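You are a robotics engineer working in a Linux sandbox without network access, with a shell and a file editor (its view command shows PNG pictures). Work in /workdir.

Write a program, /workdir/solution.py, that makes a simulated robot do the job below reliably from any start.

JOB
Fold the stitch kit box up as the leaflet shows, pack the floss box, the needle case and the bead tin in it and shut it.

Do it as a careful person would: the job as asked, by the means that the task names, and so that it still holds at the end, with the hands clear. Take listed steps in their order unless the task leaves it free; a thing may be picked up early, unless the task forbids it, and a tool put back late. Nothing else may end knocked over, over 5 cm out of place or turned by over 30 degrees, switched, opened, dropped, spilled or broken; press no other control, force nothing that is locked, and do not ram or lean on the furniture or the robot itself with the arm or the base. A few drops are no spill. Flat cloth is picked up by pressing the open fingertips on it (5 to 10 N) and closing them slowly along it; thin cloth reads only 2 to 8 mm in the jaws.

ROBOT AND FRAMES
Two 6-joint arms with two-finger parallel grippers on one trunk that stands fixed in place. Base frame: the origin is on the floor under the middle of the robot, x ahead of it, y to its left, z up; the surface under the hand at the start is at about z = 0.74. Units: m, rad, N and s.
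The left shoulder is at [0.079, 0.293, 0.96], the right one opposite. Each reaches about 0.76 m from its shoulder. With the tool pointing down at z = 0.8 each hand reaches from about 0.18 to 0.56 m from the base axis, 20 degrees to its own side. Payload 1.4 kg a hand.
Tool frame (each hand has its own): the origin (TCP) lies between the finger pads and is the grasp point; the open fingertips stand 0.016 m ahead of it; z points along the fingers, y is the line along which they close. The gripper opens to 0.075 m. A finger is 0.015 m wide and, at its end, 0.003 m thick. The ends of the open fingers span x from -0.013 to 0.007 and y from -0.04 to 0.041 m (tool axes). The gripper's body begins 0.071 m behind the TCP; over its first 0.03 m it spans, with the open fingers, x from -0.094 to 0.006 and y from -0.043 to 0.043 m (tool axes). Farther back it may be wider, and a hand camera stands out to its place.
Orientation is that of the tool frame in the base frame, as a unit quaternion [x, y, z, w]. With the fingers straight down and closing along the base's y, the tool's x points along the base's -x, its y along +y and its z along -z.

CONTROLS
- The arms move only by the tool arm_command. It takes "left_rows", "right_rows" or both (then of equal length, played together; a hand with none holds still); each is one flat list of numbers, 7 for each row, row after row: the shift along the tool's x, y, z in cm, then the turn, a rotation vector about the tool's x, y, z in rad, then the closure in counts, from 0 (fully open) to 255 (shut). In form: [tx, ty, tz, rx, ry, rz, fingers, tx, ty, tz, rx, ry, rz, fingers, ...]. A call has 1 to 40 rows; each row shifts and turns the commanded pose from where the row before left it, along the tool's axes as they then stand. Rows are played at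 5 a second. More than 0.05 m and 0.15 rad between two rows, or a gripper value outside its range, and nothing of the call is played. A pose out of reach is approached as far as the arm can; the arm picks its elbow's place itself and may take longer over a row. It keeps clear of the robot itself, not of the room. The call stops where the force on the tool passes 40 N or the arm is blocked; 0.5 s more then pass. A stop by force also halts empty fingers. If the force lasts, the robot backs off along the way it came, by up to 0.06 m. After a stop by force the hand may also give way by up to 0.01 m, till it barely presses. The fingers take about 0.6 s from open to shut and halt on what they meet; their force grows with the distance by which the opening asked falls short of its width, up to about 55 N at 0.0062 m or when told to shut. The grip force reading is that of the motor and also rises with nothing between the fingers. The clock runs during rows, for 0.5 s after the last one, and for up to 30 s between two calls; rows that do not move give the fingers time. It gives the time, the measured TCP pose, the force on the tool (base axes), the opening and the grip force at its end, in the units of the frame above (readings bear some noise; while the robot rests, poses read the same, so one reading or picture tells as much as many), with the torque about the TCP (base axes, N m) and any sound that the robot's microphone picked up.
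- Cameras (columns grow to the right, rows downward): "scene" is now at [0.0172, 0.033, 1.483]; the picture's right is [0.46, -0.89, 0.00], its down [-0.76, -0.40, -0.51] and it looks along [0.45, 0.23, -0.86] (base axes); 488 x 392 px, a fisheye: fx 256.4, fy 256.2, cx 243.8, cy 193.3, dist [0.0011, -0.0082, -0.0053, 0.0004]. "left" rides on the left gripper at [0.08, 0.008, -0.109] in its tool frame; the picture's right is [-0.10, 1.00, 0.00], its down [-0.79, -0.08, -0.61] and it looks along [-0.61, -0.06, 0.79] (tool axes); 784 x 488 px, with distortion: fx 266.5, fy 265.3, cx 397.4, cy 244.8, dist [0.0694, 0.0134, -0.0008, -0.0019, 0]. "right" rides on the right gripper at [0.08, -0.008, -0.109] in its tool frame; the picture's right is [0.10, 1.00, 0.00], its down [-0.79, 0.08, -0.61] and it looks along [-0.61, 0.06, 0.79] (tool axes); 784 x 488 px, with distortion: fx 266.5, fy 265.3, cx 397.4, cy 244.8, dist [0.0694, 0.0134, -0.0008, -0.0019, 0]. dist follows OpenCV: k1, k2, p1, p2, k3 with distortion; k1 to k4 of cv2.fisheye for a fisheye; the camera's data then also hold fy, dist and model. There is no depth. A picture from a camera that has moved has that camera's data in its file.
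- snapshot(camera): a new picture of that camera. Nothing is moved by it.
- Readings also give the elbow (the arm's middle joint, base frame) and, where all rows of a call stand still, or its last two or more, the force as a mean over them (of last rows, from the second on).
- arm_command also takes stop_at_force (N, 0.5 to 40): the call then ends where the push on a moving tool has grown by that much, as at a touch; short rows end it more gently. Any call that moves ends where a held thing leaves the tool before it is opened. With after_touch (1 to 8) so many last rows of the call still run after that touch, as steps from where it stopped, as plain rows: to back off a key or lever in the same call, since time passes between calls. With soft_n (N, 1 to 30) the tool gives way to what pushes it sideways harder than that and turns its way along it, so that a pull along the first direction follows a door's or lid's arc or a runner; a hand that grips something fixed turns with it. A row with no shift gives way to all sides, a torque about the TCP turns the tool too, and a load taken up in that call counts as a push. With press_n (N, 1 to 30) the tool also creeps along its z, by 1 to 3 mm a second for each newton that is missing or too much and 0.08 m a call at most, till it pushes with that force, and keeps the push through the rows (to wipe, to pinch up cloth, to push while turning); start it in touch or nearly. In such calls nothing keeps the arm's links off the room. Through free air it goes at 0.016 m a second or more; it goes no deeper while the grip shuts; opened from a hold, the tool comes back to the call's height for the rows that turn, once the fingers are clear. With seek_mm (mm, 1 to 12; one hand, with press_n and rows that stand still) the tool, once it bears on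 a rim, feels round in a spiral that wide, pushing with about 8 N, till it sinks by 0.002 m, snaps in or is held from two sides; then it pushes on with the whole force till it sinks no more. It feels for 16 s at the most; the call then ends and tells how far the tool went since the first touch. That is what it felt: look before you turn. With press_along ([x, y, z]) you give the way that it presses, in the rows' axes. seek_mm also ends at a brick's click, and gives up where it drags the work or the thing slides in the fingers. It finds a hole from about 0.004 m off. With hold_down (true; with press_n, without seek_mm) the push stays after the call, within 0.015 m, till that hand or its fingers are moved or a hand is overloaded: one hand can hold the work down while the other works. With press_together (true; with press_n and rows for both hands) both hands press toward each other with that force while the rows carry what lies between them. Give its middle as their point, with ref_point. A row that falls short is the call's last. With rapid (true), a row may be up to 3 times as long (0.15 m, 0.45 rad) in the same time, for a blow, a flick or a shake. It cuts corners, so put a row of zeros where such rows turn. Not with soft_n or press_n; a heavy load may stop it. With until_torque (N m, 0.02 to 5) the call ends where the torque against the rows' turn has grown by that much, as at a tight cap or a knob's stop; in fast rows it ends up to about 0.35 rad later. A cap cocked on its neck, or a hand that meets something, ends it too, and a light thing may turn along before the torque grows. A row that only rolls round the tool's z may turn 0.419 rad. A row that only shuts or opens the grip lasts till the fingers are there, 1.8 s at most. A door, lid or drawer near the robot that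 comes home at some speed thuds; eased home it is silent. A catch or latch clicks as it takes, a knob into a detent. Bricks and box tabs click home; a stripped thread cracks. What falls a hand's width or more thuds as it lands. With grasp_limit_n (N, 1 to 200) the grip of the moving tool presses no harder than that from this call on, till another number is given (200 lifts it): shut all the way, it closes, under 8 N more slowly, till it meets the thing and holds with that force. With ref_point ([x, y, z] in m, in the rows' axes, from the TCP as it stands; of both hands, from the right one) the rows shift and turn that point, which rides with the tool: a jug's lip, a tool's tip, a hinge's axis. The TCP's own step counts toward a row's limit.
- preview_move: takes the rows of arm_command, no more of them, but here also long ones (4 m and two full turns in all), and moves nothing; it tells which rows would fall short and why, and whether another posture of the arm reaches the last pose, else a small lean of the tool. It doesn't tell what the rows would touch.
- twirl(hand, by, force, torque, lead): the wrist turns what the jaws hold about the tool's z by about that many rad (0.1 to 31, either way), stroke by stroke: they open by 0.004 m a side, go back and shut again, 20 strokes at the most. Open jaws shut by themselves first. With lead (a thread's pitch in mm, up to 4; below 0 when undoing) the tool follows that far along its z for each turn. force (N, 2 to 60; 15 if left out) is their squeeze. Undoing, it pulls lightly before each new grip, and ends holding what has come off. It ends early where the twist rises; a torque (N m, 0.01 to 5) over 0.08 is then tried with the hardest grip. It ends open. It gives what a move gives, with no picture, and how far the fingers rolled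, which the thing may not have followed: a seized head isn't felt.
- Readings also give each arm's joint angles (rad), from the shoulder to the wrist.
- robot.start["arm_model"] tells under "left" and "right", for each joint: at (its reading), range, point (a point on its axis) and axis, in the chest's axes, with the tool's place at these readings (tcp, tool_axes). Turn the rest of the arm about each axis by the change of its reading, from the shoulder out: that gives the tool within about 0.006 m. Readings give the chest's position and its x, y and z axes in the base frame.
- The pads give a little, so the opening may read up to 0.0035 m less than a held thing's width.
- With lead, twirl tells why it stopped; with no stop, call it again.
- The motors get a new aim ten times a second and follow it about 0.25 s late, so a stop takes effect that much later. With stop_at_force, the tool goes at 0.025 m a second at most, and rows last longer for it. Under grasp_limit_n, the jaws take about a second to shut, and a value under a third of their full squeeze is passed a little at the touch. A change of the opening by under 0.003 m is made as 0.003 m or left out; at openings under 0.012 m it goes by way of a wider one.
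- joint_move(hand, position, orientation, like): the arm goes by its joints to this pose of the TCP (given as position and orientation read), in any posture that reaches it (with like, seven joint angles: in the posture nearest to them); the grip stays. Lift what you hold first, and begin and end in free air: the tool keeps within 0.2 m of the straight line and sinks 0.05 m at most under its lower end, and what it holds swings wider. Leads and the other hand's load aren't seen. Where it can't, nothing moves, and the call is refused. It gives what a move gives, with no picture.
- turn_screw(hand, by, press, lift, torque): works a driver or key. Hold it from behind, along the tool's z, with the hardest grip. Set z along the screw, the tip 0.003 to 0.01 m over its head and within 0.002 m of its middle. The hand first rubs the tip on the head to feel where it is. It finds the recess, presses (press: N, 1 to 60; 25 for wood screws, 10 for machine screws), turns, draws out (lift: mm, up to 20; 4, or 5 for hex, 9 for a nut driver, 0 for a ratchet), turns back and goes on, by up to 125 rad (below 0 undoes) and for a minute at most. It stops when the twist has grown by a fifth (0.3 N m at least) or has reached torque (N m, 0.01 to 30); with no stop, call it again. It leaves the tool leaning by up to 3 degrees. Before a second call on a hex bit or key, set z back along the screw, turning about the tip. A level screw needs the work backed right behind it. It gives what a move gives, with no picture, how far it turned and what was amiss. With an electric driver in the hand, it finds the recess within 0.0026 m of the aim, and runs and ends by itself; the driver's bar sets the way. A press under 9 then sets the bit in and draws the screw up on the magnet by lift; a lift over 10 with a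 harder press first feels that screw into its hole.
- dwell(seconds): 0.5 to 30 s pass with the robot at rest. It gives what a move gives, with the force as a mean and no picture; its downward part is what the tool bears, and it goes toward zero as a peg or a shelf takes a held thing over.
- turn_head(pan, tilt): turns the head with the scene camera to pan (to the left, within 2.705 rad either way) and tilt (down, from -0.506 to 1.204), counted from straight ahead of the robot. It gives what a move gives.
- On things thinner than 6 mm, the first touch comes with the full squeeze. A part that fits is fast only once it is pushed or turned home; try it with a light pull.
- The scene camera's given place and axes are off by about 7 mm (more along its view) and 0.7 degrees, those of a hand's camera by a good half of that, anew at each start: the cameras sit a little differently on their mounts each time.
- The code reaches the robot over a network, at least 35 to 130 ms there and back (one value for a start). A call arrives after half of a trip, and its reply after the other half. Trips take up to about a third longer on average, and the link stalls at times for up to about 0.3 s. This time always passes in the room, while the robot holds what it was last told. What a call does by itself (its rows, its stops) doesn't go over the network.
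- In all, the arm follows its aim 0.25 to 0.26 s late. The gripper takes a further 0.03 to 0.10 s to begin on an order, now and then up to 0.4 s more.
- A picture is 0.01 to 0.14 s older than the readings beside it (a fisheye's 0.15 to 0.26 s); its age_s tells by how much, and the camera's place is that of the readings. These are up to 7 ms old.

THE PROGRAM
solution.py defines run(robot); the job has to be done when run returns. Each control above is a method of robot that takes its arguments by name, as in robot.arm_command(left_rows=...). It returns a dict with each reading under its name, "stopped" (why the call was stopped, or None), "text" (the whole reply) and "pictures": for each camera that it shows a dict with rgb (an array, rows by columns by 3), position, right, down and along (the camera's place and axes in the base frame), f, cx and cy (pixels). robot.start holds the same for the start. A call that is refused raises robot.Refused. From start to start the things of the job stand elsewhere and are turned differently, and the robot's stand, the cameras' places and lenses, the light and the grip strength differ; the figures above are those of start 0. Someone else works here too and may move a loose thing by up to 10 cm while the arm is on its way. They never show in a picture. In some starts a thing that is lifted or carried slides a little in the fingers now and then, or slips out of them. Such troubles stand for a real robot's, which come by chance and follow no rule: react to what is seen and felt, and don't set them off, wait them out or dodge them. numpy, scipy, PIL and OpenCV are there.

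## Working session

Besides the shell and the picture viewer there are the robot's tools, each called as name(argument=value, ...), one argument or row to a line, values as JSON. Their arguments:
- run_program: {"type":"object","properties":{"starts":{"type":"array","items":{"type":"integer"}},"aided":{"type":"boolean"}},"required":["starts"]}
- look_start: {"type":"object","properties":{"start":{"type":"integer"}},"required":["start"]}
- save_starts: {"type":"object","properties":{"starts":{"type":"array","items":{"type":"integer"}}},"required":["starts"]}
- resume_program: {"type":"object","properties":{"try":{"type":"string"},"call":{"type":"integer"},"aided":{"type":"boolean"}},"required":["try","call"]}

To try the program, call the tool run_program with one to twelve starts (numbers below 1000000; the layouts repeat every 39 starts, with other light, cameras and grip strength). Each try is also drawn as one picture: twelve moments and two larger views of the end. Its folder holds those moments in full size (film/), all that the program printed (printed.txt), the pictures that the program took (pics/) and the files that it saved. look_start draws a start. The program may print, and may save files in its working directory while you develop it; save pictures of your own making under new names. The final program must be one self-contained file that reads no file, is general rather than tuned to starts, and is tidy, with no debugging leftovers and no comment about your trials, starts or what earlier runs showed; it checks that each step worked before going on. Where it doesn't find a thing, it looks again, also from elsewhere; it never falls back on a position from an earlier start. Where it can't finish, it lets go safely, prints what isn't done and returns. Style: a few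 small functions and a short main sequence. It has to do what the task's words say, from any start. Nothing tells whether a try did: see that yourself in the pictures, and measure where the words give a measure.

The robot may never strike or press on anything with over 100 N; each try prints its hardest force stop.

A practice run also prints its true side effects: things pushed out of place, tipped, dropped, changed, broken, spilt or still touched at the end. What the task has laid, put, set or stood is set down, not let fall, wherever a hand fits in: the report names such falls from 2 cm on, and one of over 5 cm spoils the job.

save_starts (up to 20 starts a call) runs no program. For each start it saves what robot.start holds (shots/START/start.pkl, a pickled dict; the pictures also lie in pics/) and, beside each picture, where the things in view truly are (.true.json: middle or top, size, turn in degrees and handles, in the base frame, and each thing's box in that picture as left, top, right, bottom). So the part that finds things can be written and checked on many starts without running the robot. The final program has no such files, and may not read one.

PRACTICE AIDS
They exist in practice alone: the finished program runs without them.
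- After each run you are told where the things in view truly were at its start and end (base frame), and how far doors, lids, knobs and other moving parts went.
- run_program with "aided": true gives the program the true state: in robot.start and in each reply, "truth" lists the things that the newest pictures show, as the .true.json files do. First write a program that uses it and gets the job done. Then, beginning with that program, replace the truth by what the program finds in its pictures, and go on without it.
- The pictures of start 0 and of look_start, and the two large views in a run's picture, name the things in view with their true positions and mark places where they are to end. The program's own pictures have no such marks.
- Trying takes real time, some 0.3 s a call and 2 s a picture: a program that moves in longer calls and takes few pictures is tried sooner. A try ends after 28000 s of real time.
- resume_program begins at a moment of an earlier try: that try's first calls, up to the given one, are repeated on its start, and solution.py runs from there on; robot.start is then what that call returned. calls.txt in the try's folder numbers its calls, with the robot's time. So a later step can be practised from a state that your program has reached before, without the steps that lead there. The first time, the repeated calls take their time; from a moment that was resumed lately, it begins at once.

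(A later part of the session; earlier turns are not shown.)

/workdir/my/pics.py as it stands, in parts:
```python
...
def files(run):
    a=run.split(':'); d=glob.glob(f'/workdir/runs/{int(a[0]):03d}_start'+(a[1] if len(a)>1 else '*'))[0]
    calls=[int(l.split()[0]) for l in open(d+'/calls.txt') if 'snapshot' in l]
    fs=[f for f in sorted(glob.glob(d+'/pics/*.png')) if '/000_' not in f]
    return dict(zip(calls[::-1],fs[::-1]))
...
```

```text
truly, at the end (base frame, m): stitch kit box middle [0.4, -0.009, 0.741], turned 9.0 degrees; stitch kit box inside top [0.4, -0.007, 0.743], turned 9.0 degrees; stitch kit box wall top middle [0.411, -0.076, 0.79], turned to 84.1 degrees (shut 90.0, open 0.0); stitch kit box front wall middle [0.412, -0.08, 0.766], turned to 89.4 degrees (shut 90.0, open 0.0); stitch kit box inner wall middle [0.411, -0.073, 0.767], turned to 95.0 degrees (shut 90.0, open 0.0); stitch kit box lid flap middle [0.41, -0.068, 0.767], turned to 86.2 degrees (shut 90.0, open 0.0); stitch kit box back wall middle [0.389, 0.063, 0.766], turned to 87.7 degrees (shut 90.0, open 0.0); stitch kit box left back ear middle [0.331, 0.049, 0.766], turned to 91.4 degrees (shut 90.0, open 0.0); stitch kit box right back ear middle [0.449, 0.068, 0.766], turned to 91.4 degrees (shut 90.0, open 0.0); stitch kit box left side middle [0.315, -0.022, 0.766], turned to 89.6 degrees (shut 90.0, open 0.0); stitch kit box left lid wing middle [0.319, -0.017, 0.77], turned to 91.0 degrees (shut 90.0, open 0.0); stitch kit box lid middle [0.399, -0.002, 0.788], turned to 93.5 degrees (shut 90.0, open 0.0); stitch kit box right lid wing middle [0.48, 0.008, 0.77], turned to 93.0 degrees (shut 90.0, open 0.0); stitch kit box right side middle [0.486, 0.005, 0.766],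 turned to 89.6 degrees (shut 90.0, open 0.0)
truly, parts that move: stitch kit box left back ear turns from 90 (shut) to 0 (open) degrees: 0 at the start, -63.8 to 172 on the way, 91.4 at the end; stitch kit box left lid wing turns from 90 (shut) to 0 (open) degrees: 0 at the start, -2.3 to 152.9 on the way, 91 at the end; stitch kit box back wall turns from 90 (shut) to 0 (open) degrees: -0 at the start, -1 to 90.8 on the way, 87.7 at the end; stitch kit box lid turns from 90 (shut) to 0 (open) degrees: -0 at the start, -1.3 to 93.7 on the way, 93.5 at the end; stitch kit box left side turns from 90 (shut) to 0 (open) degrees: 0 at the start, 0 to 156.7 on the way, 89.6 at the end; stitch kit box lid flap turns from 90 (shut) to 0 (open) degrees: 0 at the start, -23.3 to 128.7 on the way, 86.2 at the end; stitch kit box left front ear turns from 90 (shut) to 0 (open) degrees: -0 at the start, -63.9 to 150.1 on the way, 89.6 at the end; stitch kit box right back ear turns from 90 (shut) to 0 (open) degrees: 0 at the start, -30.2 to 165.2 on the way, 91.4 at the end
Setback (make room): the floss box is not in the fingers
Setback (pack the bead tin): stopped in row 4 (right hand): the held thing left the tool; the commanded pose is now the measured one
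Setback (pack the bead tin): the item has slipped out
The box is folded, packed and shut.

start 1021: the program ran to its end; ended at 791 s after 365 calls; force stops 0; side effects: none; picture: runs/074_start1021/film.png
truly, at the start (base frame, m): stitch kit box middle [0.418, 0.21, 0.741], turned 6.0 degrees; floss box middle [0.633, -0.119, 0.75], turned 128.0 degrees; stitch kit box inside top [0.418, 0.211, 0.743], turned 6.0 degrees; needle case middle [0.318, -0.102, 0.748], turned -169.0 degrees; bead tin middle [0.391, -0.194, 0.749], turned 40.0 degrees; stitch kit box left side middle [0.308, 0.199, 0.741], turned to 0.0 degrees (shut 90.0, open 0.0); stitch kit box left front ear middle [0.318, 0.102, 0.741], turned to -0.0 degrees (shut 90.0, open 0.0); stitch kit box front wall middle [0.428, 0.114, 0.741], turned to -0.0 degrees (shut 90.0, open 0.0); stitch kit box wall top middle [0.431, 0.087, 0.741], turned to -0.0 degrees (shut 90.0, open 0.0); stitch kit box left back ear middle [0.299, 0.293, 0.741], turned to 0.0 degrees (shut 90.0, open 0.0); stitch kit box back wall middle [0.409, 0.305, 0.741], turned to -0.0 degrees (shut 90.0, open 0.0); stitch kit box inner wall middle [0.433, 0.06, 0.741], turned to 0.0 degrees (shut 90.0, open 0.0); stitch kit box right side middle [0.529, 0.221, 0.741], turned to 0.0 degrees (shut 90.0, open 0.0); stitch kit box right front ear middle [0.538, 0.124, 0.741], turned to -0.0 degrees (shut 90.0, open 0.0); stitch kit box right back ear middle [0.519, 0.315, 0.741], turned to 0.0 degrees (shut 90.0, open 0.0); stitch kit box left lid wing middle [0.3, 0.388, 0.741], turned to 0.0 degrees (shut 90.0, open 0.0)
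truly, at the end (base frame, m): stitch kit box middle [0.402, -0.02, 0.741], turned 8.0 degrees; stitch kit box inside top [0.402, -0.018, 0.743], turned 8.0 degrees; stitch kit box wall top middle [0.412, -0.088, 0.79], turned to 84.3 degrees (shut 90.0, open 0.0); stitch kit box front wall middle [0.412, -0.091, 0.766], turned to 89.4 degrees (shut 90.0, open 0.0); stitch kit box inner wall middle [0.411, -0.084, 0.767], turned to 94.8 degrees (shut 90.0, open 0.0); stitch kit box lid flap middle [0.411, -0.079, 0.767], turned to 85.9 degrees (shut 90.0, open 0.0); stitch kit box back wall middle [0.392, 0.052, 0.766], turned to 87.6 degrees (shut 90.0, open 0.0); stitch kit box left back ear middle [0.334, 0.04, 0.765], turned to 89.5 degrees (shut 90.0, open 0.0); stitch kit box left side middle [0.317, -0.032, 0.766], turned to 90.9 degrees (shut 90.0, open 0.0); stitch kit box left lid wing middle [0.321, -0.027, 0.77], turned to 92.0 degrees (shut 90.0, open 0.0); stitch kit box right back ear middle [0.452, 0.056, 0.766], turned to 90.6 degrees (shut 90.0, open 0.0); stitch kit box lid middle [0.401, -0.013, 0.788], turned to 93.9 degrees (shut 90.0, open 0.0); stitch kit box right lid wing middle [0.481, -0.004, 0.77], turned to 93.7 degrees (shut 90.0, open 0.0); stitch kit box right side middle [0.488, -0.008, 0.766], turned to 89.7 degrees (shut 90.0, open 0.0); leaflet middle [0.692, 0.235, 0.873], turned -84.0 degrees; cotton reel middle [0.746, -0.37, 0.768], turned -90.0 degrees
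truly, parts that move: stitch kit box left side turns from 90 (shut) to 0 (open) degrees: 0 at the start, 0 to 148.3 on the way, 90.9 at the end; stitch kit box left front ear turns from 90 (shut) to 0 (open) degrees: -0 at the start, -34.7 to 164.7 on the way, 89.6 at the end; stitch kit box front wall turns from 90 (shut) to 0 (open) degrees: -0 at the start, -0 to 90.7 on the way, 89.4 at the end; stitch kit box wall top turns from 90 (shut) to 0 (open) degrees: -0 at the start, -0 to 97.5 on the way, 84.3 at the end; stitch kit box left back ear turns from 90 (shut) to 0 (open) degrees: 0 at the start, -34.7 to 172 on the way, 89.5 at the end; stitch kit box back wall turns from 90 (shut) to 0 (open) degrees: -0 at the start, -0.9 to 90.8 on the way, 87.6 at the end; stitch kit box inner wall turns from 90 (shut) to 0 (open) degrees: 0 at the start, 0 to 109.7 on the way, 94.8 at the end; stitch kit box right side turns from 90 (shut) to 0 (open) degrees: 0 at the start, 0 to 147.2 on the way, 89.7 at the end
The box is folded, packed and shut.

start 1035: the program ran to its end; ended at 811 s after 381 calls; force stops 0; side effects: none; picture: runs/074_start1035/film.png
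truly, at the start (base frame, m): stitch kit box middle [0.363, 0.151, 0.741], turned 161.0 degrees; floss box middle [0.555, -0.205, 0.75], turned 1.0 degrees; stitch kit box inside top [0.363, 0.15, 0.743], turned 161.0 degrees; needle case middle [0.439, -0.165, 0.748], turned 149.0 degrees; bead tin middle [0.285, -0.236, 0.749], turned -87.0 degrees; stitch kit box right back ear middle [0.228, 0.098, 0.741], turned to 0.0 degrees (shut 90.0, open 0.0); stitch kit box back wall middle [0.332, 0.061, 0.741], turned to -0.0 degrees (shut 90.0, open 0.0); stitch kit box right lid wing middle [0.206, 0.006, 0.741], turned to 0.0 degrees (shut 90.0, open 0.0); stitch kit box lid middle [0.301, -0.024, 0.741], turned to 0.0 degrees (shut 90.0, open 0.0); stitch kit box right side middle [0.259, 0.188, 0.741], turned to 0.0 degrees (shut 90.0, open 0.0); stitch kit box lid flap middle [0.273, -0.106, 0.741], turned to 0.0 degrees (shut 90.0, open 0.0); stitch kit box left back ear middle [0.436, 0.025, 0.741], turned to 0.0 degrees (shut 90.0, open 0.0); stitch kit box left lid wing middle [0.395, -0.061, 0.741], turned to 0.0 degrees (shut 90.0, open 0.0); stitch kit box left side middle [0.468, 0.114, 0.741], turned to 0.0 degrees (shut 90.0, open 0.0); stitch kit box front wall middle [0.395, 0.242, 0.741], turned to -0.0 degrees (shut 90.0, open 0.0); stitch kit box right front ear middle [0.292, 0.28, 0.741], turned to -0.0 degrees (shut 90.0, open 0.0)
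truly, at the end (base frame, m): stitch kit box middle [0.401, -0.014, 0.741], turned 8.0 degrees; stitch kit box inside top [0.401, -0.012, 0.743], turned 8.0 degrees; stitch kit box wall top middle [0.411, -0.082, 0.79], turned to 84.3 degrees (shut 90.0, open 0.0); stitch kit box front wall middle [0.411, -0.085, 0.766], turned to 89.4 degrees (shut 90.0, open 0.0); stitch kit box inner wall middle [0.41, -0.078, 0.767], turned to 94.8 degrees (shut 90.0, open 0.0); stitch kit box lid flap middle [0.41, -0.074, 0.77], turned to 87.5 degrees (shut 90.0, open 0.0); stitch kit box back wall middle [0.391, 0.058, 0.766], turned to 87.7 degrees (shut 90.0, open 0.0); stitch kit box left back ear middle [0.333, 0.044, 0.765], turned to 92.9 degrees (shut 90.0, open 0.0); stitch kit box left side middle [0.316, -0.026, 0.766], turned to 90.0 degrees (shut 90.0, open 0.0); stitch kit box left lid wing middle [0.32, -0.022, 0.771], turned to 91.3 degrees (shut 90.0, open 0.0); stitch kit box right back ear middle [0.451, 0.061, 0.766], turned to 92.8 degrees (shut 90.0, open 0.0); stitch kit box lid middle [0.4, -0.007, 0.79], turned to 92.2 degrees (shut 90.0, open 0.0); stitch kit box right lid wing middle [0.481, 0.001, 0.771], turned to 93.4 degrees (shut 90.0, open 0.0); stitch kit box right side middle [0.487, -0.002, 0.766], turned to 89.8 degrees (shut 90.0, open 0.0)
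truly, parts that move: stitch kit box right back ear turns from 90 (shut) to 0 (open) degrees: 0 at the start, -32.8 to 166.5 on the way, 92.8 at the end; stitch kit box back wall turns from 90 (shut) to 0 (open) degrees: -0 at the start, -1 to 90.8 on the way, 87.7 at the end; stitch kit box right lid wing turns from 90 (shut) to 0 (open) degrees: 0 at the start, 0 to 157 on the way, 93.4 at the end; stitch kit box lid turns from 90 (shut) to 0 (open) degrees: 0 at the start, -0.2 to 92.3 on the way, 92.2 at the end; stitch kit box right side turns from 90 (shut) to 0 (open) degrees: 0 at the start, 0 to 147.8 on the way, 89.8 at the end; stitch kit box lid flap turns from 90 (shut) to 0 (open) degrees: 0 at the start, -19.5 to 128.2 on the way, 87.5 at the end; stitch kit box left back ear turns from 90 (shut) to 0 (open) degrees: 0 at the start, -28.3 to 172 on the way, 92.9 at the end; stitch kit box left lid wing turns from 90 (shut) to 0 (open) degrees: 0 at the start, -0.9 to 154.6 on the way, 91.3 at the end
Setback (fold the front over the ears): the box is not seen where it was
The box is folded, packed and shut.

start 1037: the program ran to its end; ended at 772 s after 351 calls; force stops 0; side effects: none; picture: runs/074_start1037/film.png
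truly, at the start (base frame, m): stitch kit box middle [0.386, -0.004, 0.741], turned -24.0 degrees; floss box middle [0.481, -0.32, 0.75], turned 116.0 degrees; stitch kit box inside top [0.387, -0.003, 0.743], turned -24.0 degrees; needle case middle [0.355, -0.272, 0.748], turned 93.0 degrees; bead tin middle [0.571, -0.189, 0.749], turned 32.0 degrees; stitch kit box left side middle [0.285, 0.041, 0.741], turned to 0.0 degrees (shut 90.0, open 0.0); stitch kit box left front ear middle [0.246, -0.048, 0.741], turned to -0.0 degrees (shut 90.0, open 0.0); stitch kit box left back ear middle [0.324, 0.128, 0.741], turned to 0.0 degrees (shut 90.0, open 0.0); stitch kit box front wall middle [0.348, -0.092, 0.741], turned to -0.0 degrees (shut 90.0, open 0.0); stitch kit box wall top middle [0.336, -0.117, 0.741], turned to -0.0 degrees (shut 90.0, open 0.0); stitch kit box inner wall middle [0.326, -0.141, 0.741], turned to 0.0 degrees (shut 90.0, open 0.0); stitch kit box back wall middle [0.425, 0.084, 0.741], turned to -0.0 degrees (shut 90.0, open 0.0); stitch kit box right front ear middle [0.448, -0.138, 0.741], turned to -0.0 degrees (shut 90.0, open 0.0); stitch kit box left lid wing middle [0.371, 0.209, 0.741], turned to 0.0 degrees (shut 90.0, open 0.0); stitch kit box right side middle [0.488, -0.049, 0.741], turned to 0.0 degrees (shut 90.0, open 0.0); stitch kit box lid middle [0.462, 0.166, 0.741], turned to -0.0 degrees (shut 90.0, open 0.0)
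truly, at the end (base frame, m): stitch kit box middle [0.401, -0.022, 0.741], turned 6.0 degrees; stitch kit box inside top [0.4, -0.02, 0.743], turned 6.0 degrees; stitch kit box wall top middle [0.408, -0.09, 0.79], turned to 86.2 degrees (shut 90.0, open 0.0); stitch kit box front wall middle [0.408, -0.093, 0.766], turned to 89.4 degrees (shut 90.0, open 0.0); stitch kit box inner wall middle [0.407, -0.086, 0.766], turned to 92.9 degrees (shut 90.0, open 0.0); stitch kit box lid flap middle [0.407, -0.081, 0.771], turned to 87.3 degrees (shut 90.0, open 0.0); stitch kit box back wall middle [0.393, 0.051, 0.766], turned to 87.4 degrees (shut 90.0, open 0.0); stitch kit box left back ear middle [0.335, 0.04, 0.765], turned to 90.9 degrees (shut 90.0, open 0.0); stitch kit box left side middle [0.315, -0.03, 0.766], turned to 90.9 degrees (shut 90.0, open 0.0); stitch kit box left lid wing middle [0.319, -0.026, 0.772], turned to 91.1 degrees (shut 90.0, open 0.0); stitch kit box right back ear middle [0.453, 0.052, 0.766], turned to 90.6 degrees (shut 90.0, open 0.0); stitch kit box lid middle [0.4, -0.014, 0.79], turned to 92.3 degrees (shut 90.0, open 0.0); stitch kit box right lid wing middle [0.481, -0.009, 0.772], turned to 93.6 degrees (shut 90.0, open 0.0); stitch kit box right side middle [0.487, -0.013, 0.766], turned to 89.6 degrees (shut 90.0, open 0.0); leaflet middle [0.701, 0.086, 0.873], turned -95.0 degrees
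truly, parts that move: stitch kit box left side turns from 90 (shut) to 0 (open) degrees: 0 at the start, 0 to 144.9 on the way, 90.9 at the end; stitch kit box left front ear turns from 90 (shut) to 0 (open) degrees: -0 at the start, -24.3 to 164.9 on the way, 89.6 at the end; stitch kit box left back ear turns from 90 (shut) to 0 (open) degrees: 0 at the start, -24.2 to 172 on the way, 90.9 at the end; stitch kit box front wall turns from 90 (shut) to 0 (open) degrees: -0 at the start, -0 to 90.5 on the way, 89.4 at the end; stitch kit box wall top turns from 90 (shut) to 0 (open) degrees: -0 at the start, -0 to 97.8 on the way, 86.2 at the end; stitch kit box inner wall turns from 90 (shut) to 0 (open) degrees: 0 at the start, 0 to 108.3 on the way, 92.9 at the end; stitch kit box back wall turns from 90 (shut) to 0 (open) degrees: -0 at the start, -1 to 90.9 on the way, 87.4 at the end; stitch kit box right front ear turns from 90 (shut) to 0 (open) degrees: -0 at the start, -72.8 to 149.2 on the way, 89.6 at the end
The box is folded, packed and shut.

start 1039: the program ran to its end; ended at 816 s after 382 calls; force stops 0; side effects: none; picture: runs/074_start1039/film.png
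truly, at the start (base frame, m): stitch kit box middle [0.412, 0.194, 0.741], turned -150.0 degrees; floss box middle [0.589, -0.162, 0.75], turned 17.0 degrees; stitch kit box inside top [0.412, 0.193, 0.743], turned -150.0 degrees; needle case middle [0.301, -0.124, 0.748], turned -76.0 degrees; bead tin middle [0.313, -0.021, 0.749], turned 101.0 degrees; stitch kit box right lid wing middle [0.42, -0.02, 0.741], turned to 0.0 degrees (shut 90.0, open 0.0); stitch kit box right back ear middle [0.364, 0.057, 0.741], turned to 0.0 degrees (shut 90.0, open 0.0); stitch kit box right side middle [0.316, 0.139, 0.741], turned to 0.0 degrees (shut 90.0, open 0.0); stitch kit box right front ear middle [0.267, 0.223, 0.741], turned to -0.0 degrees (shut 90.0, open 0.0); stitch kit box lid middle [0.505, 0.033, 0.741], turned to 0.0 degrees (shut 90.0, open 0.0); stitch kit box lid flap middle [0.548, -0.041, 0.741], turned to 0.0 degrees (shut 90.0, open 0.0); stitch kit box back wall middle [0.46, 0.111, 0.741], turned to -0.0 degrees (shut 90.0, open 0.0); stitch kit box front wall middle [0.364, 0.277, 0.741], turned to -0.0 degrees (shut 90.0, open 0.0); stitch kit box wall top middle [0.35, 0.301, 0.741], turned to -0.0 degrees (shut 90.0, open 0.0); stitch kit box inner wall middle [0.336, 0.324, 0.741], turned to 0.0 degrees (shut 90.0, open 0.0); stitch kit box left lid wing middle [0.593, 0.081, 0.741], turned to 0.0 degrees (shut 90.0, open 0.0)
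truly, at the end (base frame, m): stitch kit box middle [0.397, -0.015, 0.741], turned 10.0 degrees; stitch kit box inside top [0.396, -0.013, 0.743], turned 10.0 degrees; stitch kit box wall top middle [0.409, -0.083, 0.79], turned to 84.1 degrees (shut 90.0, open 0.0); stitch kit box front wall middle [0.41, -0.086, 0.766], turned to 89.4 degrees (shut 90.0, open 0.0); stitch kit box inner wall middle [0.408, -0.079, 0.767], turned to 95.0 degrees (shut 90.0, open 0.0); stitch kit box lid flap middle [0.408, -0.075, 0.769], turned to 87.0 degrees (shut 90.0, open 0.0); stitch kit box back wall middle [0.384, 0.056, 0.766], turned to 87.8 degrees (shut 90.0, open 0.0); stitch kit box left back ear middle [0.326, 0.04, 0.766], turned to 93.1 degrees (shut 90.0, open 0.0); stitch kit box right back ear middle [0.444, 0.061, 0.766], turned to 92.4 degrees (shut 90.0, open 0.0); stitch kit box left side middle [0.312, -0.031, 0.766], turned to 89.7 degrees (shut 90.0, open 0.0); stitch kit box left lid wing middle [0.316, -0.026, 0.771], turned to 90.4 degrees (shut 90.0, open 0.0); stitch kit box lid middle [0.396, -0.008, 0.789], turned to 92.7 degrees (shut 90.0, open 0.0); stitch kit box right lid wing middle [0.476, 0.003, 0.771], turned to 92.7 degrees (shut 90.0, open 0.0); stitch kit box right side middle [0.482, 0.0, 0.766], turned to 89.6 degrees (shut 90.0, open 0.0); leaflet middle [0.719, 0.275, 0.873], turned -72.0 degrees
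truly, parts that move: stitch kit box right lid wing turns from 90 (shut) to 0 (open) degrees: 0 at the start, 0 to 156.4 on the way, 92.7 at the end; stitch kit box right back ear turns from 90 (shut) to 0 (open) degrees: 0 at the start, -30.1 to 162.7 on the way, 92.4 at the end; stitch kit box right side turns from 90 (shut) to 0 (open) degrees: 0 at the start, 0 to 147.3 on the way, 89.6 at the end; stitch kit box right front ear turns from 90 (shut) to 0 (open) degrees: -0 at the start, -30.1 to 144.7 on the way, 89.6 at the end; stitch kit box lid turns from 90 (shut) to 0 (open) degrees: 0 at the start, -0.4 to 93 on the way, 92.7 at the end; stitch kit box lid flap turns from 90 (shut) to 0 (open) degrees: 0 at the start, -21.4 to 128.7 on the way, 87 at the end; stitch kit box back wall turns from 90 (shut) to 0 (open) degrees: -0 at the start, -1 to 90.8 on the way, 87.8 at the end; stitch kit box front wall turns from 90 (shut) to 0 (open) degrees: -0 at the start, -0 to 90.5 on the way, 89.4 at the end
Setback (make room): the needle case is not where it was
The box is folded, packed and shut.

start 1042: the program ran to its end; ended at 861 s after 405 calls; force stops 1, the hardest at 40 N; side effects: none; picture: runs/074_start1042/film.png
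truly, at the start (base frame, m): stitch kit box middle [0.363, 0.304, 0.741], turned -178.0 degrees; floss box middle [0.354, -0.146, 0.75], turned -149.0 degrees; stitch kit box inside top [0.363, 0.302, 0.743], turned -178.0 degrees; needle case middle [0.633, -0.051, 0.748], turned 33.0 degrees; bead tin middle [0.376, -0.031, 0.749], turned -89.0 degrees; stitch kit box back wall middle [0.366, 0.208, 0.741], turned to -0.0 degrees (shut 90.0, open 0.0); stitch kit box right back ear middle [0.256, 0.205, 0.741], turned to 0.0 degrees (shut 90.0, open 0.0); stitch kit box right side middle [0.253, 0.3, 0.741], turned to 0.0 degrees (shut 90.0, open 0.0); stitch kit box right lid wing middle [0.269, 0.112, 0.741], turned to 0.0 degrees (shut 90.0, open 0.0); stitch kit box lid middle [0.369, 0.118, 0.741], turned to 0.0 degrees (shut 90.0, open 0.0); stitch kit box front wall middle [0.36, 0.399, 0.741], turned to -0.0 degrees (shut 90.0, open 0.0); stitch kit box right front ear middle [0.25, 0.398, 0.741], turned to -0.0 degrees (shut 90.0, open 0.0); stitch kit box left back ear middle [0.477, 0.212, 0.741], turned to 0.0 degrees (shut 90.0, open 0.0); stitch kit box left side middle [0.474, 0.307, 0.741], turned to 0.0 degrees (shut 90.0, open 0.0); stitch kit box wall top middle [0.36, 0.427, 0.741], turned to -0.0 degrees (shut 90.0, open 0.0); stitch kit box left lid wing middle [0.469, 0.118, 0.741], turned to 0.0 degrees (shut 90.0, open 0.0)
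truly, at the end (base frame, m): stitch kit box middle [0.4, -0.017, 0.741], turned 10.0 degrees; stitch kit box inside top [0.4, -0.015, 0.743], turned 10.0 degrees; stitch kit box wall top middle [0.412, -0.084, 0.79], turned to 83.8 degrees (shut 90.0, open 0.0); stitch kit box front wall middle [0.413, -0.087, 0.766], turned to 89.4 degrees (shut 90.0, open 0.0); stitch kit box inner wall middle [0.412, -0.08, 0.767], turned to 95.3 degrees (shut 90.0, open 0.0); stitch kit box lid flap middle [0.411, -0.076, 0.768], turned to 87.0 degrees (shut 90.0, open 0.0); stitch kit box back wall middle [0.388, 0.055, 0.766], turned to 87.9 degrees (shut 90.0, open 0.0); stitch kit box left back ear middle [0.33, 0.039, 0.766], turned to 93.3 degrees (shut 90.0, open 0.0); stitch kit box left side middle [0.315, -0.032, 0.766], turned to 89.7 degrees (shut 90.0, open 0.0); stitch kit box left lid wing middle [0.319, -0.027, 0.771], turned to 91.2 degrees (shut 90.0, open 0.0); stitch kit box right back ear middle [0.447, 0.06, 0.766], turned to 91.5 degrees (shut 90.0, open 0.0); stitch kit box lid middle [0.399, -0.01, 0.789], turned to 92.8 degrees (shut 90.0, open 0.0); stitch kit box right lid wing middle [0.479, 0.002, 0.771], turned to 93.4 degrees (shut 90.0, open 0.0); stitch kit box right side middle [0.486, -0.001, 0.766], turned to 89.8 degrees (shut 90.0, open 0.0); leaflet middle [0.729, 0.292, 0.873], turned -87.0 degrees; cotton reel middle [0.746, -0.32, 0.768], turned -90.0 degrees
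truly, parts that move: stitch kit box back wall turns from 90 (shut) to 0 (open) degrees: -0 at the start, -1.1 to 90.8 on the way, 87.9 at the end; stitch kit box right back ear turns from 90 (shut) to 0 (open) degrees: 0 at the start, -72 to 163.4 on the way, 91.5 at the end; stitch kit box right side turns from 90 (shut) to 0 (open) degrees: 0 at the start, 0 to 158.9 on the way, 89.8 at the end; stitch kit box right lid wing turns from 90 (shut) to 0 (open) degrees: 0 at the start, 0 to 156.8 on the way, 93.4 at the end; stitch kit box lid turns from 90 (shut) to 0 (open) degrees: 0 at the start, -0.6 to 92.8 on the way, 92.8 at the end; stitch kit box front wall turns from 90 (shut) to 0 (open) degrees: -0 at the start, -0 to 90.5 on the way, 89.4 at the end; stitch kit box right front ear turns from 90 (shut) to 0 (open) degrees: -0 at the start, -72.1 to 151.5 on the way, 89.6 at the end; stitch kit box left back ear turns from 90 (shut) to 0 (open) degrees: 0 at the start, -74.2 to 172 on the way, 93.3 at the end
Setback (make room): the floss box is not where it was
Setback (make room): stopped in row 5 (right hand): the force on the tool passed its limit at 40 N (the readings are from after the stop); the commanded pose is now the measured one
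The box is folded, packed and shut.

start 1043: the program ran to its end; ended at 813 s after 380 calls; force stops 0; side effects: none; picture: runs/074_start1043/film.png
truly, at the start (base frame, m): stitch kit box middle [0.35, 0.064, 0.741], turned -142.0 degrees; floss box middle [0.269, -0.297, 0.75], turned 59.0 degrees; stitch kit box inside top [0.351, 0.063, 0.743], turned -142.0 degrees; needle case middle [0.456, -0.246, 0.748], turned 178.0 degrees; bead tin middle [0.281, -0.165, 0.749], turned 53.0 degrees; stitch kit box right side middle [0.263, -0.004, 0.741], turned to 0.0 degrees (shut 90.0, open 0.0); stitch kit box right front ear middle [0.203, 0.073, 0.741], turned to -0.0 degrees (shut 90.0, open 0.0); stitch kit box right back ear middle [0.321, -0.079, 0.741], turned to 0.0 degrees (shut 90.0, open 0.0); stitch kit box front wall middle [0.291, 0.14, 0.741], turned to -0.0 degrees (shut 90.0, open 0.0); stitch kit box wall top middle [0.274, 0.161, 0.741], turned to -0.0 degrees (shut 90.0, open 0.0); stitch kit box back wall middle [0.409, -0.011, 0.741], turned to -0.0 degrees (shut 90.0, open 0.0); stitch kit box inner wall middle [0.258, 0.183, 0.741], turned to 0.0 degrees (shut 90.0, open 0.0); stitch kit box right lid wing middle [0.387, -0.147, 0.741], turned to 0.0 degrees (shut 90.0, open 0.0); stitch kit box left side middle [0.437, 0.132, 0.741], turned to 0.0 degrees (shut 90.0, open 0.0); stitch kit box left front ear middle [0.377, 0.209, 0.741], turned to -0.0 degrees (shut 90.0, open 0.0); stitch kit box lid middle [0.465, -0.083, 0.741], turned to 0.0 degrees (shut 90.0, open 0.0)
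truly, at the end (base frame, m): stitch kit box middle [0.397, -0.016, 0.741], turned 8.0 degrees; stitch kit box inside top [0.396, -0.014, 0.743], turned 8.0 degrees; stitch kit box wall top middle [0.407, -0.083, 0.79], turned to 85.5 degrees (shut 90.0, open 0.0); stitch kit box front wall middle [0.407, -0.087, 0.766], turned to 89.4 degrees (shut 90.0, open 0.0); stitch kit box inner wall middle [0.406, -0.08, 0.766], turned to 93.6 degrees (shut 90.0, open 0.0); stitch kit box lid flap middle [0.405, -0.075, 0.769], turned to 86.7 degrees (shut 90.0, open 0.0); stitch kit box back wall middle [0.386, 0.056, 0.766], turned to 87.4 degrees (shut 90.0, open 0.0); stitch kit box left back ear middle [0.328, 0.043, 0.766], turned to 90.0 degrees (shut 90.0, open 0.0); stitch kit box left side middle [0.311, -0.028, 0.766], turned to 89.8 degrees (shut 90.0, open 0.0); stitch kit box left lid wing middle [0.315, -0.023, 0.771], turned to 91.3 degrees (shut 90.0, open 0.0); stitch kit box right back ear middle [0.445, 0.061, 0.766], turned to 89.8 degrees (shut 90.0, open 0.0); stitch kit box lid middle [0.396, -0.009, 0.789], turned to 92.9 degrees (shut 90.0, open 0.0); stitch kit box right lid wing middle [0.476, 0.001, 0.771], turned to 93.4 degrees (shut 90.0, open 0.0); stitch kit box right side middle [0.482, -0.003, 0.766], turned to 89.9 degrees (shut 90.0, open 0.0); leaflet middle [0.688, 0.261, 0.873], turned -78.0 degrees
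truly, parts that move: stitch kit box right side turns from 90 (shut) to 0 (open) degrees: 0 at the start, 0 to 158.2 on the way, 89.9 at the end; stitch kit box right front ear turns from 90 (shut) to 0 (open) degrees: -0 at the start, -70 to 154.1 on the way, 89.6 at the end; stitch kit box right back ear turns from 90 (shut) to 0 (open) degrees: 0 at the start, -69.9 to 165 on the way, 89.8 at the end; stitch kit box front wall turns from 90 (shut) to 0 (open) degrees: -0 at the start, -0 to 90.5 on the way, 89.4 at the end; stitch kit box wall top turns from 90 (shut) to 0 (open) degrees: -0 at the start, -0.1 to 97.9 on the way, 85.5 at the end; stitch kit box back wall turns from 90 (shut) to 0 (open) degrees: -0 at the start, -1.7 to 90.8 on the way, 87.4 at the end; stitch kit box inner wall turns from 90 (shut) to 0 (open) degrees: 0 at the start, -0.4 to 109.5 on the way, 93.6 at the end; stitch kit box right lid wing turns from 90 (shut) to 0 (open) degrees: 0 at the start, 0 to 156.9 on the way, 93.4 at the end
Setback (make room): stopped in row 8 (right hand): the held thing left the tool; the commanded pose is now the measured one
Setback (make room): the item has slipped out
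The box is folded, packed and shut.
```

```bash
cd /workdir; ls runs/074_start1015 runs/074_start1015/film; cat my/pics.py; cat my/lg.sh; head -c 1500 runs/074_start1015/calls.txt
```

```text
runs/074_start1015:
calls.txt
film
film.png
pics
printed.txt
solution.py

runs/074_start1015/film:
00_0s.png
01_37s.png
02_75s.png
03_106s.png
04_160s.png
05_228s.png
06_343s.png
07_403s.png
08_466s.png
09_487s.png
10_567s.png
11_661s.png
import sys,glob,cv2,numpy as np
# pics.py RUN cols n1 n2 ... : program pictures by call number (scene ones are cropped)
def files(run):
    a=run.split(':'); d=glob.glob(f'/workdir/runs/{int(a[0]):03d}_start'+(a[1] if len(a)>1 else '*'))[0]
    calls=[int(l.split()[0]) for l in open(d+'/calls.txt') if 'snapshot' in l]
    fs=[f for f in sorted(glob.glob(d+'/pics/*.png')) if '/000_' not in f]
    return dict(zip(calls[::-1],fs[::-1]))
if __name__=='__main__':
    F=files(sys.argv[1]); cols=int(sys.argv[2]); W={1:784,2:700,3:500,4:380}[cols]; ims=[]
    for n in sys.argv[3:]:
        f=F[int(n)]; im=cv2.imread(f)
        im=im[110:280,110:382] if 'scene' in f else cv2.rotate(im,cv2.ROTATE_180)
        im=cv2.resize(im,(W,W*488//784),interpolation=cv2.INTER_CUBIC if 'scene' in f else cv2.INTER_AREA); cv2.putText(im,n+' '+f.split('_')[-1][:-4],(5,18),0,0.6,(0,255,255),2); ims.append(im)
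    while len(ims)%cols: ims.append(ims[0]*0)
    cv2.imwrite('/workdir/my/a.png',np.vstack([np.hstack(ims[i:i+cols]) for i in range(0,len(ims),cols)]))
#!/bin/bash
# lg.sh RUN[_startK] [from-step [to-step]] : short log
cat $(ls /workdir/runs/$1/log.txt 2>/dev/null || ls /workdir/runs/$1*/log.txt) | awk -v a=${2:-0} -v b=${3:-99} '/^=====/{k=$2} /^Setback/{n++} /^=====/{n=0} k>=a&&k<=b&&(n<'${N:-2}'||/^(Setback|###|END)/)' | awk '/>>.*out of reach/{c++; if(c>1)next} !/>>/{c=0} {print}' | sed -E 's/ (LS|RS|LFE|RFE|LBE|RBE)(8[4-9]|9[0-3])\??//g; s/ [LR][FB]E-[1234][0-9]\??//g; s/ +/ /g; s/\[ /[/g; s/\. / /g; s/\.\]/]/g; s/ m0.0[0-3]//g; s/ t0//; s/ out of reach, approached as far as the arm can: row [0-9]*//; s/; the commanded pose is now the measured one//; s/ \(1 is at the shoulder\)//; s/ FL-1\??//' | cut -c1-${W:-170}
1 3.0 s arm_command
2 4.4 s turn_head
3 4.5 s snapshot
4 7.8 s arm_command
5 9.9 s dwell
6 10.1 s snapshot
7 10.2 s snapshot
8 10.4 s snapshot
9 10.7 s snapshot
10 10.9 s snapshot
11 13.8 s arm_command
12 13.9 s snapshot
13 17.6 s arm_command
14 19.8 s dwell
15 19.9 s snapshot
16 25.8 s arm_command
17 27.0 s arm_command
18 29.1 s arm_command
19 31.3 s arm_command
20 34.0 s arm_command
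21 37.0 s arm_command
22 37.1 s snapshot
23 40.2 s arm_command
24 42.4 s dwell
25 42.5 s snapshot
26 48.1 s arm_command
27 49.3 s arm_command
28 52.0 s arm_command
29 53.9 s arm_command
30 56.6 s arm_command
31 58.7 s arm_command
32 58.8 s snapshot
33 62.1 s arm_command
34 64.3 s dwell
35 64.4 s snapshot
36 69.7 s arm_command
37 70.9 s arm_command
38 74.9 s arm_command
39 76.9 s arm_command
40 79.6 s arm_command
41 81.8 s arm_command
42 81.8 s snapshot
43 85.7 s arm_command
44 87.9 s dwell
45 88.0 s snapshot
46 93.0 s arm_command
47 94.6 s arm_command
48 94.7 s snapshot
49 96.8 s arm_command
50 99.0 s dwell
51 99.1 s snapshot
52 105.8 s arm_command
53 107.0 s arm_command
54 107.2 s snapshot
55 108.9 s arm_command
56 111.1 s dwell
57 111.2 s snapshot
58 114.6 s arm_command
59 116.1 s arm_command
60 116.2 s snapshot
61 118.1 s arm_command
62 120.0 s arm_command
63 122.2 s dwell
64 122.3 s snapshot
65 125.6 s arm_command
66 127.0 s arm_command
67 129.2 s dwell
68 129.3 s snapshot
69 133.8 s arm_command
70 138.6 s arm_command
71 139.6 s arm_command
72 142.6 s arm_command
73 145.3 s arm_command
74 14
```

View /workdir/runs/074_start1015/film.png

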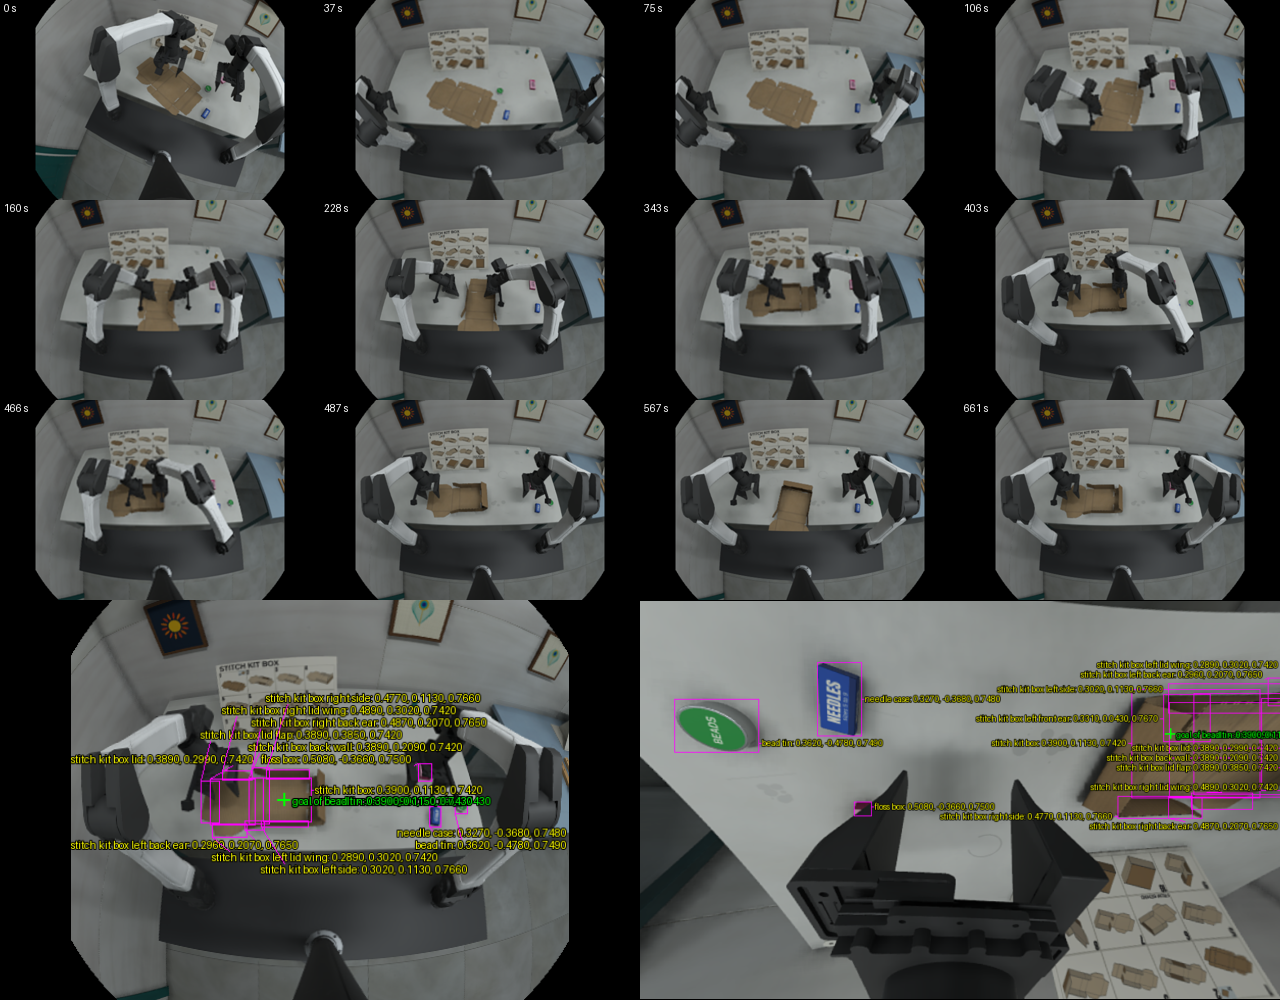

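```bash
cd /workdir; python3 - <<'E'
import sys; sys.path.insert(0,'my')
from pics import files
F=files('74:1015'); T={int(l.split()[0]):l.split()[1] for l in open('runs/074_start1015/calls.txt')}
print([(k,T[k],F[k].split('_')[-1][:-4]) for k in sorted(F) if k>150])
E
cat src/dbg.py src/harness.py; cat my/fl.sh my/sum.sh
```

```text
[(152, '296.1', 'right'), (156, '307.6', 'scene'), (158, '310.0', 'right'), (163, '320.4', 'left'), (167, '327.2', 'right'), (181, '361.4', 'scene'), (183, '363.7', 'left'), (184, '363.9', 'right'), (196, '403.0', 'scene'), (198, '405.4', 'left'), (199, '405.5', 'right'), (203, '415.4', 'scene'), (204, '417.7', 'scene'), (206, '420.1', 'left'), (207, '420.3', 'right'), (211, '432.1', 'left'), (224, '472.4', 'scene'), (226, '474.8', 'left'), (227, '474.9', 'right'), (231, '484.3', 'scene'), (232, '486.6', 'scene'), (234, '489.0', 'left'), (235, '489.1', 'right'), (239, '499.7', 'left'), (252, '540.1', 'scene'), (254, '542.5', 'left'), (255, '542.7', 'right'), (258, '550.7', 'right'), (264, '565.0', 'scene'), (265, '567.0', 'scene'), (267, '569.4', 'left'), (268, '569.5', 'right'), (272, '580.1', 'left'), (276, '591.2', 'scene'), (278, '593.6', 'left'), (282, '602.1', 'left'), (285, '607.5', 'right'), (295, '636.4', 'scene'), (297, '638.8', 'left'), (298, '639.0', 'right'), (301, '647.2', 'right')]


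TRUE_NAMES = {'front': 'front wall', 'top': 'wall top', 'inner': 'inner wall', 'back': 'back wall', 'lid': 'lid', 'flap': 'lid flap'}
for _s, _n in ((-1, 'left'), (1, 'right')):
    TRUE_NAMES.update({('side', _s): _n + ' side', ('front ear', _s): _n + ' front ear', ('back ear', _s): _n + ' back ear', ('wing', _s): _n + ' lid wing'})
SHORT = {k: ''.join(w[0] for w in v.split()).upper() for k, v in TRUE_NAMES.items()}
SHORT['base'] = 'T'; SHORT['lid'] = 'LID'; SHORT['flap'] = 'FL'
np.set_printoptions(precision=1, suppress=True, linewidth=200)


def overlay(view, box):
    im = np.clip(view.rgb[:, :, ::-1] * 210, 0, 255).astype(np.uint8).copy()
    for name, T in box.frames().items():
        pts = np.array([(*p, CARD) for p in PANELS[name][3]])
        for a, b in zip(pts, np.roll(pts, -1, 0)):
            px, q = view.project(apply(T, a + (b - a) * np.linspace(0, 1, 12)[:, None]))
            px = px[q[:, 2] > 15]
            if len(px) > 1:
                cv2.polylines(im, [(px * 16).astype(np.int32)], False, (0, 255, 0), 1, cv2.LINE_AA, 4)
    return im


class Spy:
    """Wraps the robot: keeps the truth, prints odd lines."""
    def __init__(self, robot):
        self._r = robot; self.start = robot.start; self.Refused = robot.Refused; self.truth = {}; self.n = 0; self.t = 0; self.note(robot.start)
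    def note(self, r):
        for t in r.get('truth', []): self.truth[t['name']] = t
        self.seen = {t['name'] for t in r.get('truth', [])}; self.t = r.get('time_s', self.t)
    def __getattr__(self, k):
        f = getattr(self._r, k)
        def call(**kw):
            r = f(**kw); self.n += 1; self.note(r); self.last = r
            if k == 'snapshot': self.pic = self.n
            if k not in ('snapshot', 'preview_move'):
                odd = [l for l in r['text'].split('\n') if not l.startswith(('left_', 'right_', 'time_s', 'chest', 'head', 'left joints', 'right joints', 'truth', 'stops so far'))]
                if odd: print(f'   >>{self.n}', ' | '.join(odd)[:300])
            return r
        return call
    def state(self):
        self.locked = self.truth.get('stitch kit box back wall', {'now': 0})['now'] > 5
        if 'stitch kit box' not in self.truth: return ''
        b = self.truth['stitch kit box']; o = f"box{np.array(b['centre']) * 1000 - [0, 0, 740]} {b['yaw']:.0f} t{b['tilt']:.0f}"
        for k, n in TRUE_NAMES.items():
            t = self.truth.get('stitch kit box ' + n)
            if t and abs(t['now']) > 0.9 and not (self.locked and k not in ('back', 'lid', 'flap') and k[0] != 'wing' and abs(t['now'] - 90) < 5): o += f" {SHORT[k]}{t['now']:.{int(k in ('front', 'top', 'inner'))}f}" + ('' if t['name'] in self.seen else '?')
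        return o
    def things(self):
        B = np.linalg.inv(flat_frame(*self.box().place)) if 'stitch kit box' in self.truth else None; o = ''
        for n in ('floss box', 'needle case', 'bead tin'):
            t = self.truth.get(n)
            if not t: continue
            p = np.array(t['centre']) * 1000 - [0, 0, 740]; yaw = t['yaw']; tag = ''
            if B is not None and abs(apply(B, p)[:2]).max() < 100: p = apply(B, p); yaw -= self.box().place[2]; tag = 'uv'
            o += f" {n[0]}{tag}{p.round().astype(int)}{wrap(2 * yaw) / 2:.0f}" + (f"t{t['tilt']:.0f}" if t['tilt'] > 2 else '') + ('' if n in self.seen else '?')
        return o
    def box(self):
        b = self.truth['stitch kit box']; B = Box([b['centre'][0] * 1000, b['centre'][1] * 1000, b['yaw']])
        for k, n in TRUE_NAMES.items(): B.folds[k] = self.truth.get('stitch kit box ' + n, {'now': 0})['now']
        return B


def show(job, tag, *hands, world=False, snap=False):
    spy = job.rig.robot
    if snap and SNAP: spy.snapshot(camera='scene')
    o = f'{spy.n:3d} {tag:9s} t{spy.t:.0f}'
    B = np.linalg.inv(flat_frame(*spy.box().place)) if 'stitch kit box' in spy.truth and not world else np.eye(4)
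    for h in hands:
        o += f" {h.name[0]}{apply(B, h.tip())} F{(B[:3, :3] @ -h.force).round().astype(int)}" + (f" w{h.width:.0f}" if h.width > 1 else '')
    print(o, '|', spy.things() if world or tag == 'down' else spy.state())


def note(*a):
    print('    note', *a)


def show_items(job, tag, view):
    spy = job.rig.robot
    print(f'{spy.n:3d} {tag}', *[f'{i.name[0]}{i.place}' for i in job.items if tag == 'found'], '|', spy.things())


def seen(job, cameras, views, support, loose, extra=''):
    spy = job.rig.robot; o = f'{spy.n:3d} look n{support} {job.box.place} {extra}'
    for k in loose or {}: o += f' {SHORT[k]}{job.box.folds[k]:.0f}'
    for i, (h, v) in enumerate(zip(cameras, views)):
        if h or job.rig.head_error is None: o += f" {h.name[0] if h else 'h'}{v.error.round().astype(int)} m{job.box.missing(v):.2f}"
        im = overlay(v, job.box)
        cv2.imwrite(f'fit{spy.n - len(views) + 1 + i:03d}.jpg', cv2.rotate(im, cv2.ROTATE_180) if h else im[170:620, 128:848])
    print(o, '|', spy.state())


def run(robot):
    import pickle, sys, traceback, os
    out = sys.stdout; sys.stdout = open('log.txt', 'w', buffering=1); first = 0
    if RESUME:
        if RESUME == 'auto':
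            import glob
            here = np.r_[robot.start['left_position'], robot.start['right_position']] * 1000
            def off(f):
                try: hs = pickle.load(open(f, 'rb'))['hands']
                except Exception: return 1e9
                return np.linalg.norm(np.concatenate([(h['read'] @ np.linalg.inv(TIP))[:3, 3] + TABLE_Z * Z for h in hs]) - here)
            f = min(sorted(f for f in glob.glob('/workdir/runs/*/s*.pkl') if f.split('/')[3] > '065'), key=lambda f: round(off(f), 2)); print('resumed', f, off(f))
        else: f = RESUME
        d = pickle.load(open(f, 'rb')); first = d['step'] + 1 if FIRST is None else FIRST
        j = Job.__new__(Job); j.__dict__.update(d['job']); j.rig = Rig.__new__(Rig); j.rig.swaying = True; j.rig.__dict__.update(d['rig'])
        j.rig.robot = Spy(robot); j.rig.robot.n = d['n']; j.rig.robot.truth = {**d['truth'], **j.rig.robot.truth}
        hs = []
        for hd in d['hands']:
            h = Hand.__new__(Hand); h.adrift = False; h.__dict__.update(hd); hs.append(h)
            if 'learnt' not in hd: h.learnt = []; h.learn(hd['error'])
        j.left, j.right = j.rig.left, j.rig.right = j.rig.hands = hs
        j.box = Box((0, 0, 0)); j.box.__dict__.update(d['box'])
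        j.items = make_items()
        for i in j.items: i.place = d['items'][i.name]
    else:
        j = Job(Spy(robot))
    try:
        for k, st in list(enumerate(steps(j)))[first:LAST + 1]:
            print('=====', k, st[0]); ok = attempt(j, *st); spy = j.rig.robot
            d = dict(job={k: v for k, v in j.__dict__.items() if k not in ('rig', 'left', 'right', 'box', 'items')}, rig={k: v for k, v in j.rig.__dict__.items() if k not in ('robot', 'left', 'right', 'hands')},
                     hands=[h.__dict__ for h in j.rig.hands], box=j.box.__dict__, n=spy.n, truth=spy.truth, step=k, items={i.name: i.place for i in j.items})
            pickle.dump(d, open(f's{k}.pkl', 'wb'))
            print('#####', k, 'call', spy.n, f't{spy.t:.0f}', ok, spy.state())
            if not ok: break
        if not ok or k == 16:
            attempt(j, 'clear', j.withdraw); spy.snapshot(camera='scene'); print('END', spy.state(), spy.things())
    except Exception:
        traceback.print_exc(file=sys.stdout); print('CRASH', file=out)
    sys.stdout = out
#!/bin/bash
# front log
W=200 N=${N:-1} /workdir/my/lg.sh "$1" 6 6 | sed -E 's/ [LR][FB]E-?[0-9]+\??//g; s/ [LR]S[0-9]+//g; s/box\[[^]]*\] -?[0-9]+//; s/ l\[[^]]*\]( F\[[^]]*\])?//; s/ t[0-9]+ / /; s/\.[0-9]//g' | grep -v "held thing" | tail -n +3 | head -${2:-24}
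#!/bin/bash
# sum.sh RUN : setbacks and end state of each start
for d in /workdir/runs/$1*; do echo "-- $(basename $d) $(grep '^#####' $d/log.txt | tail -1 | cut -d' ' -f2-6)"; grep -E "^Setback|Traceback|Error|^END" $d/log.txt | sed -E 's/ +/ /g; s/^Setback //' | uniq -c | cut -c6-230; done
```

```bash
cd /workdir; python3 my/pics.py 74:1015 3 181 183 184 196 198 199 224 226 227 252 254 255
```

```text
(no output)
```

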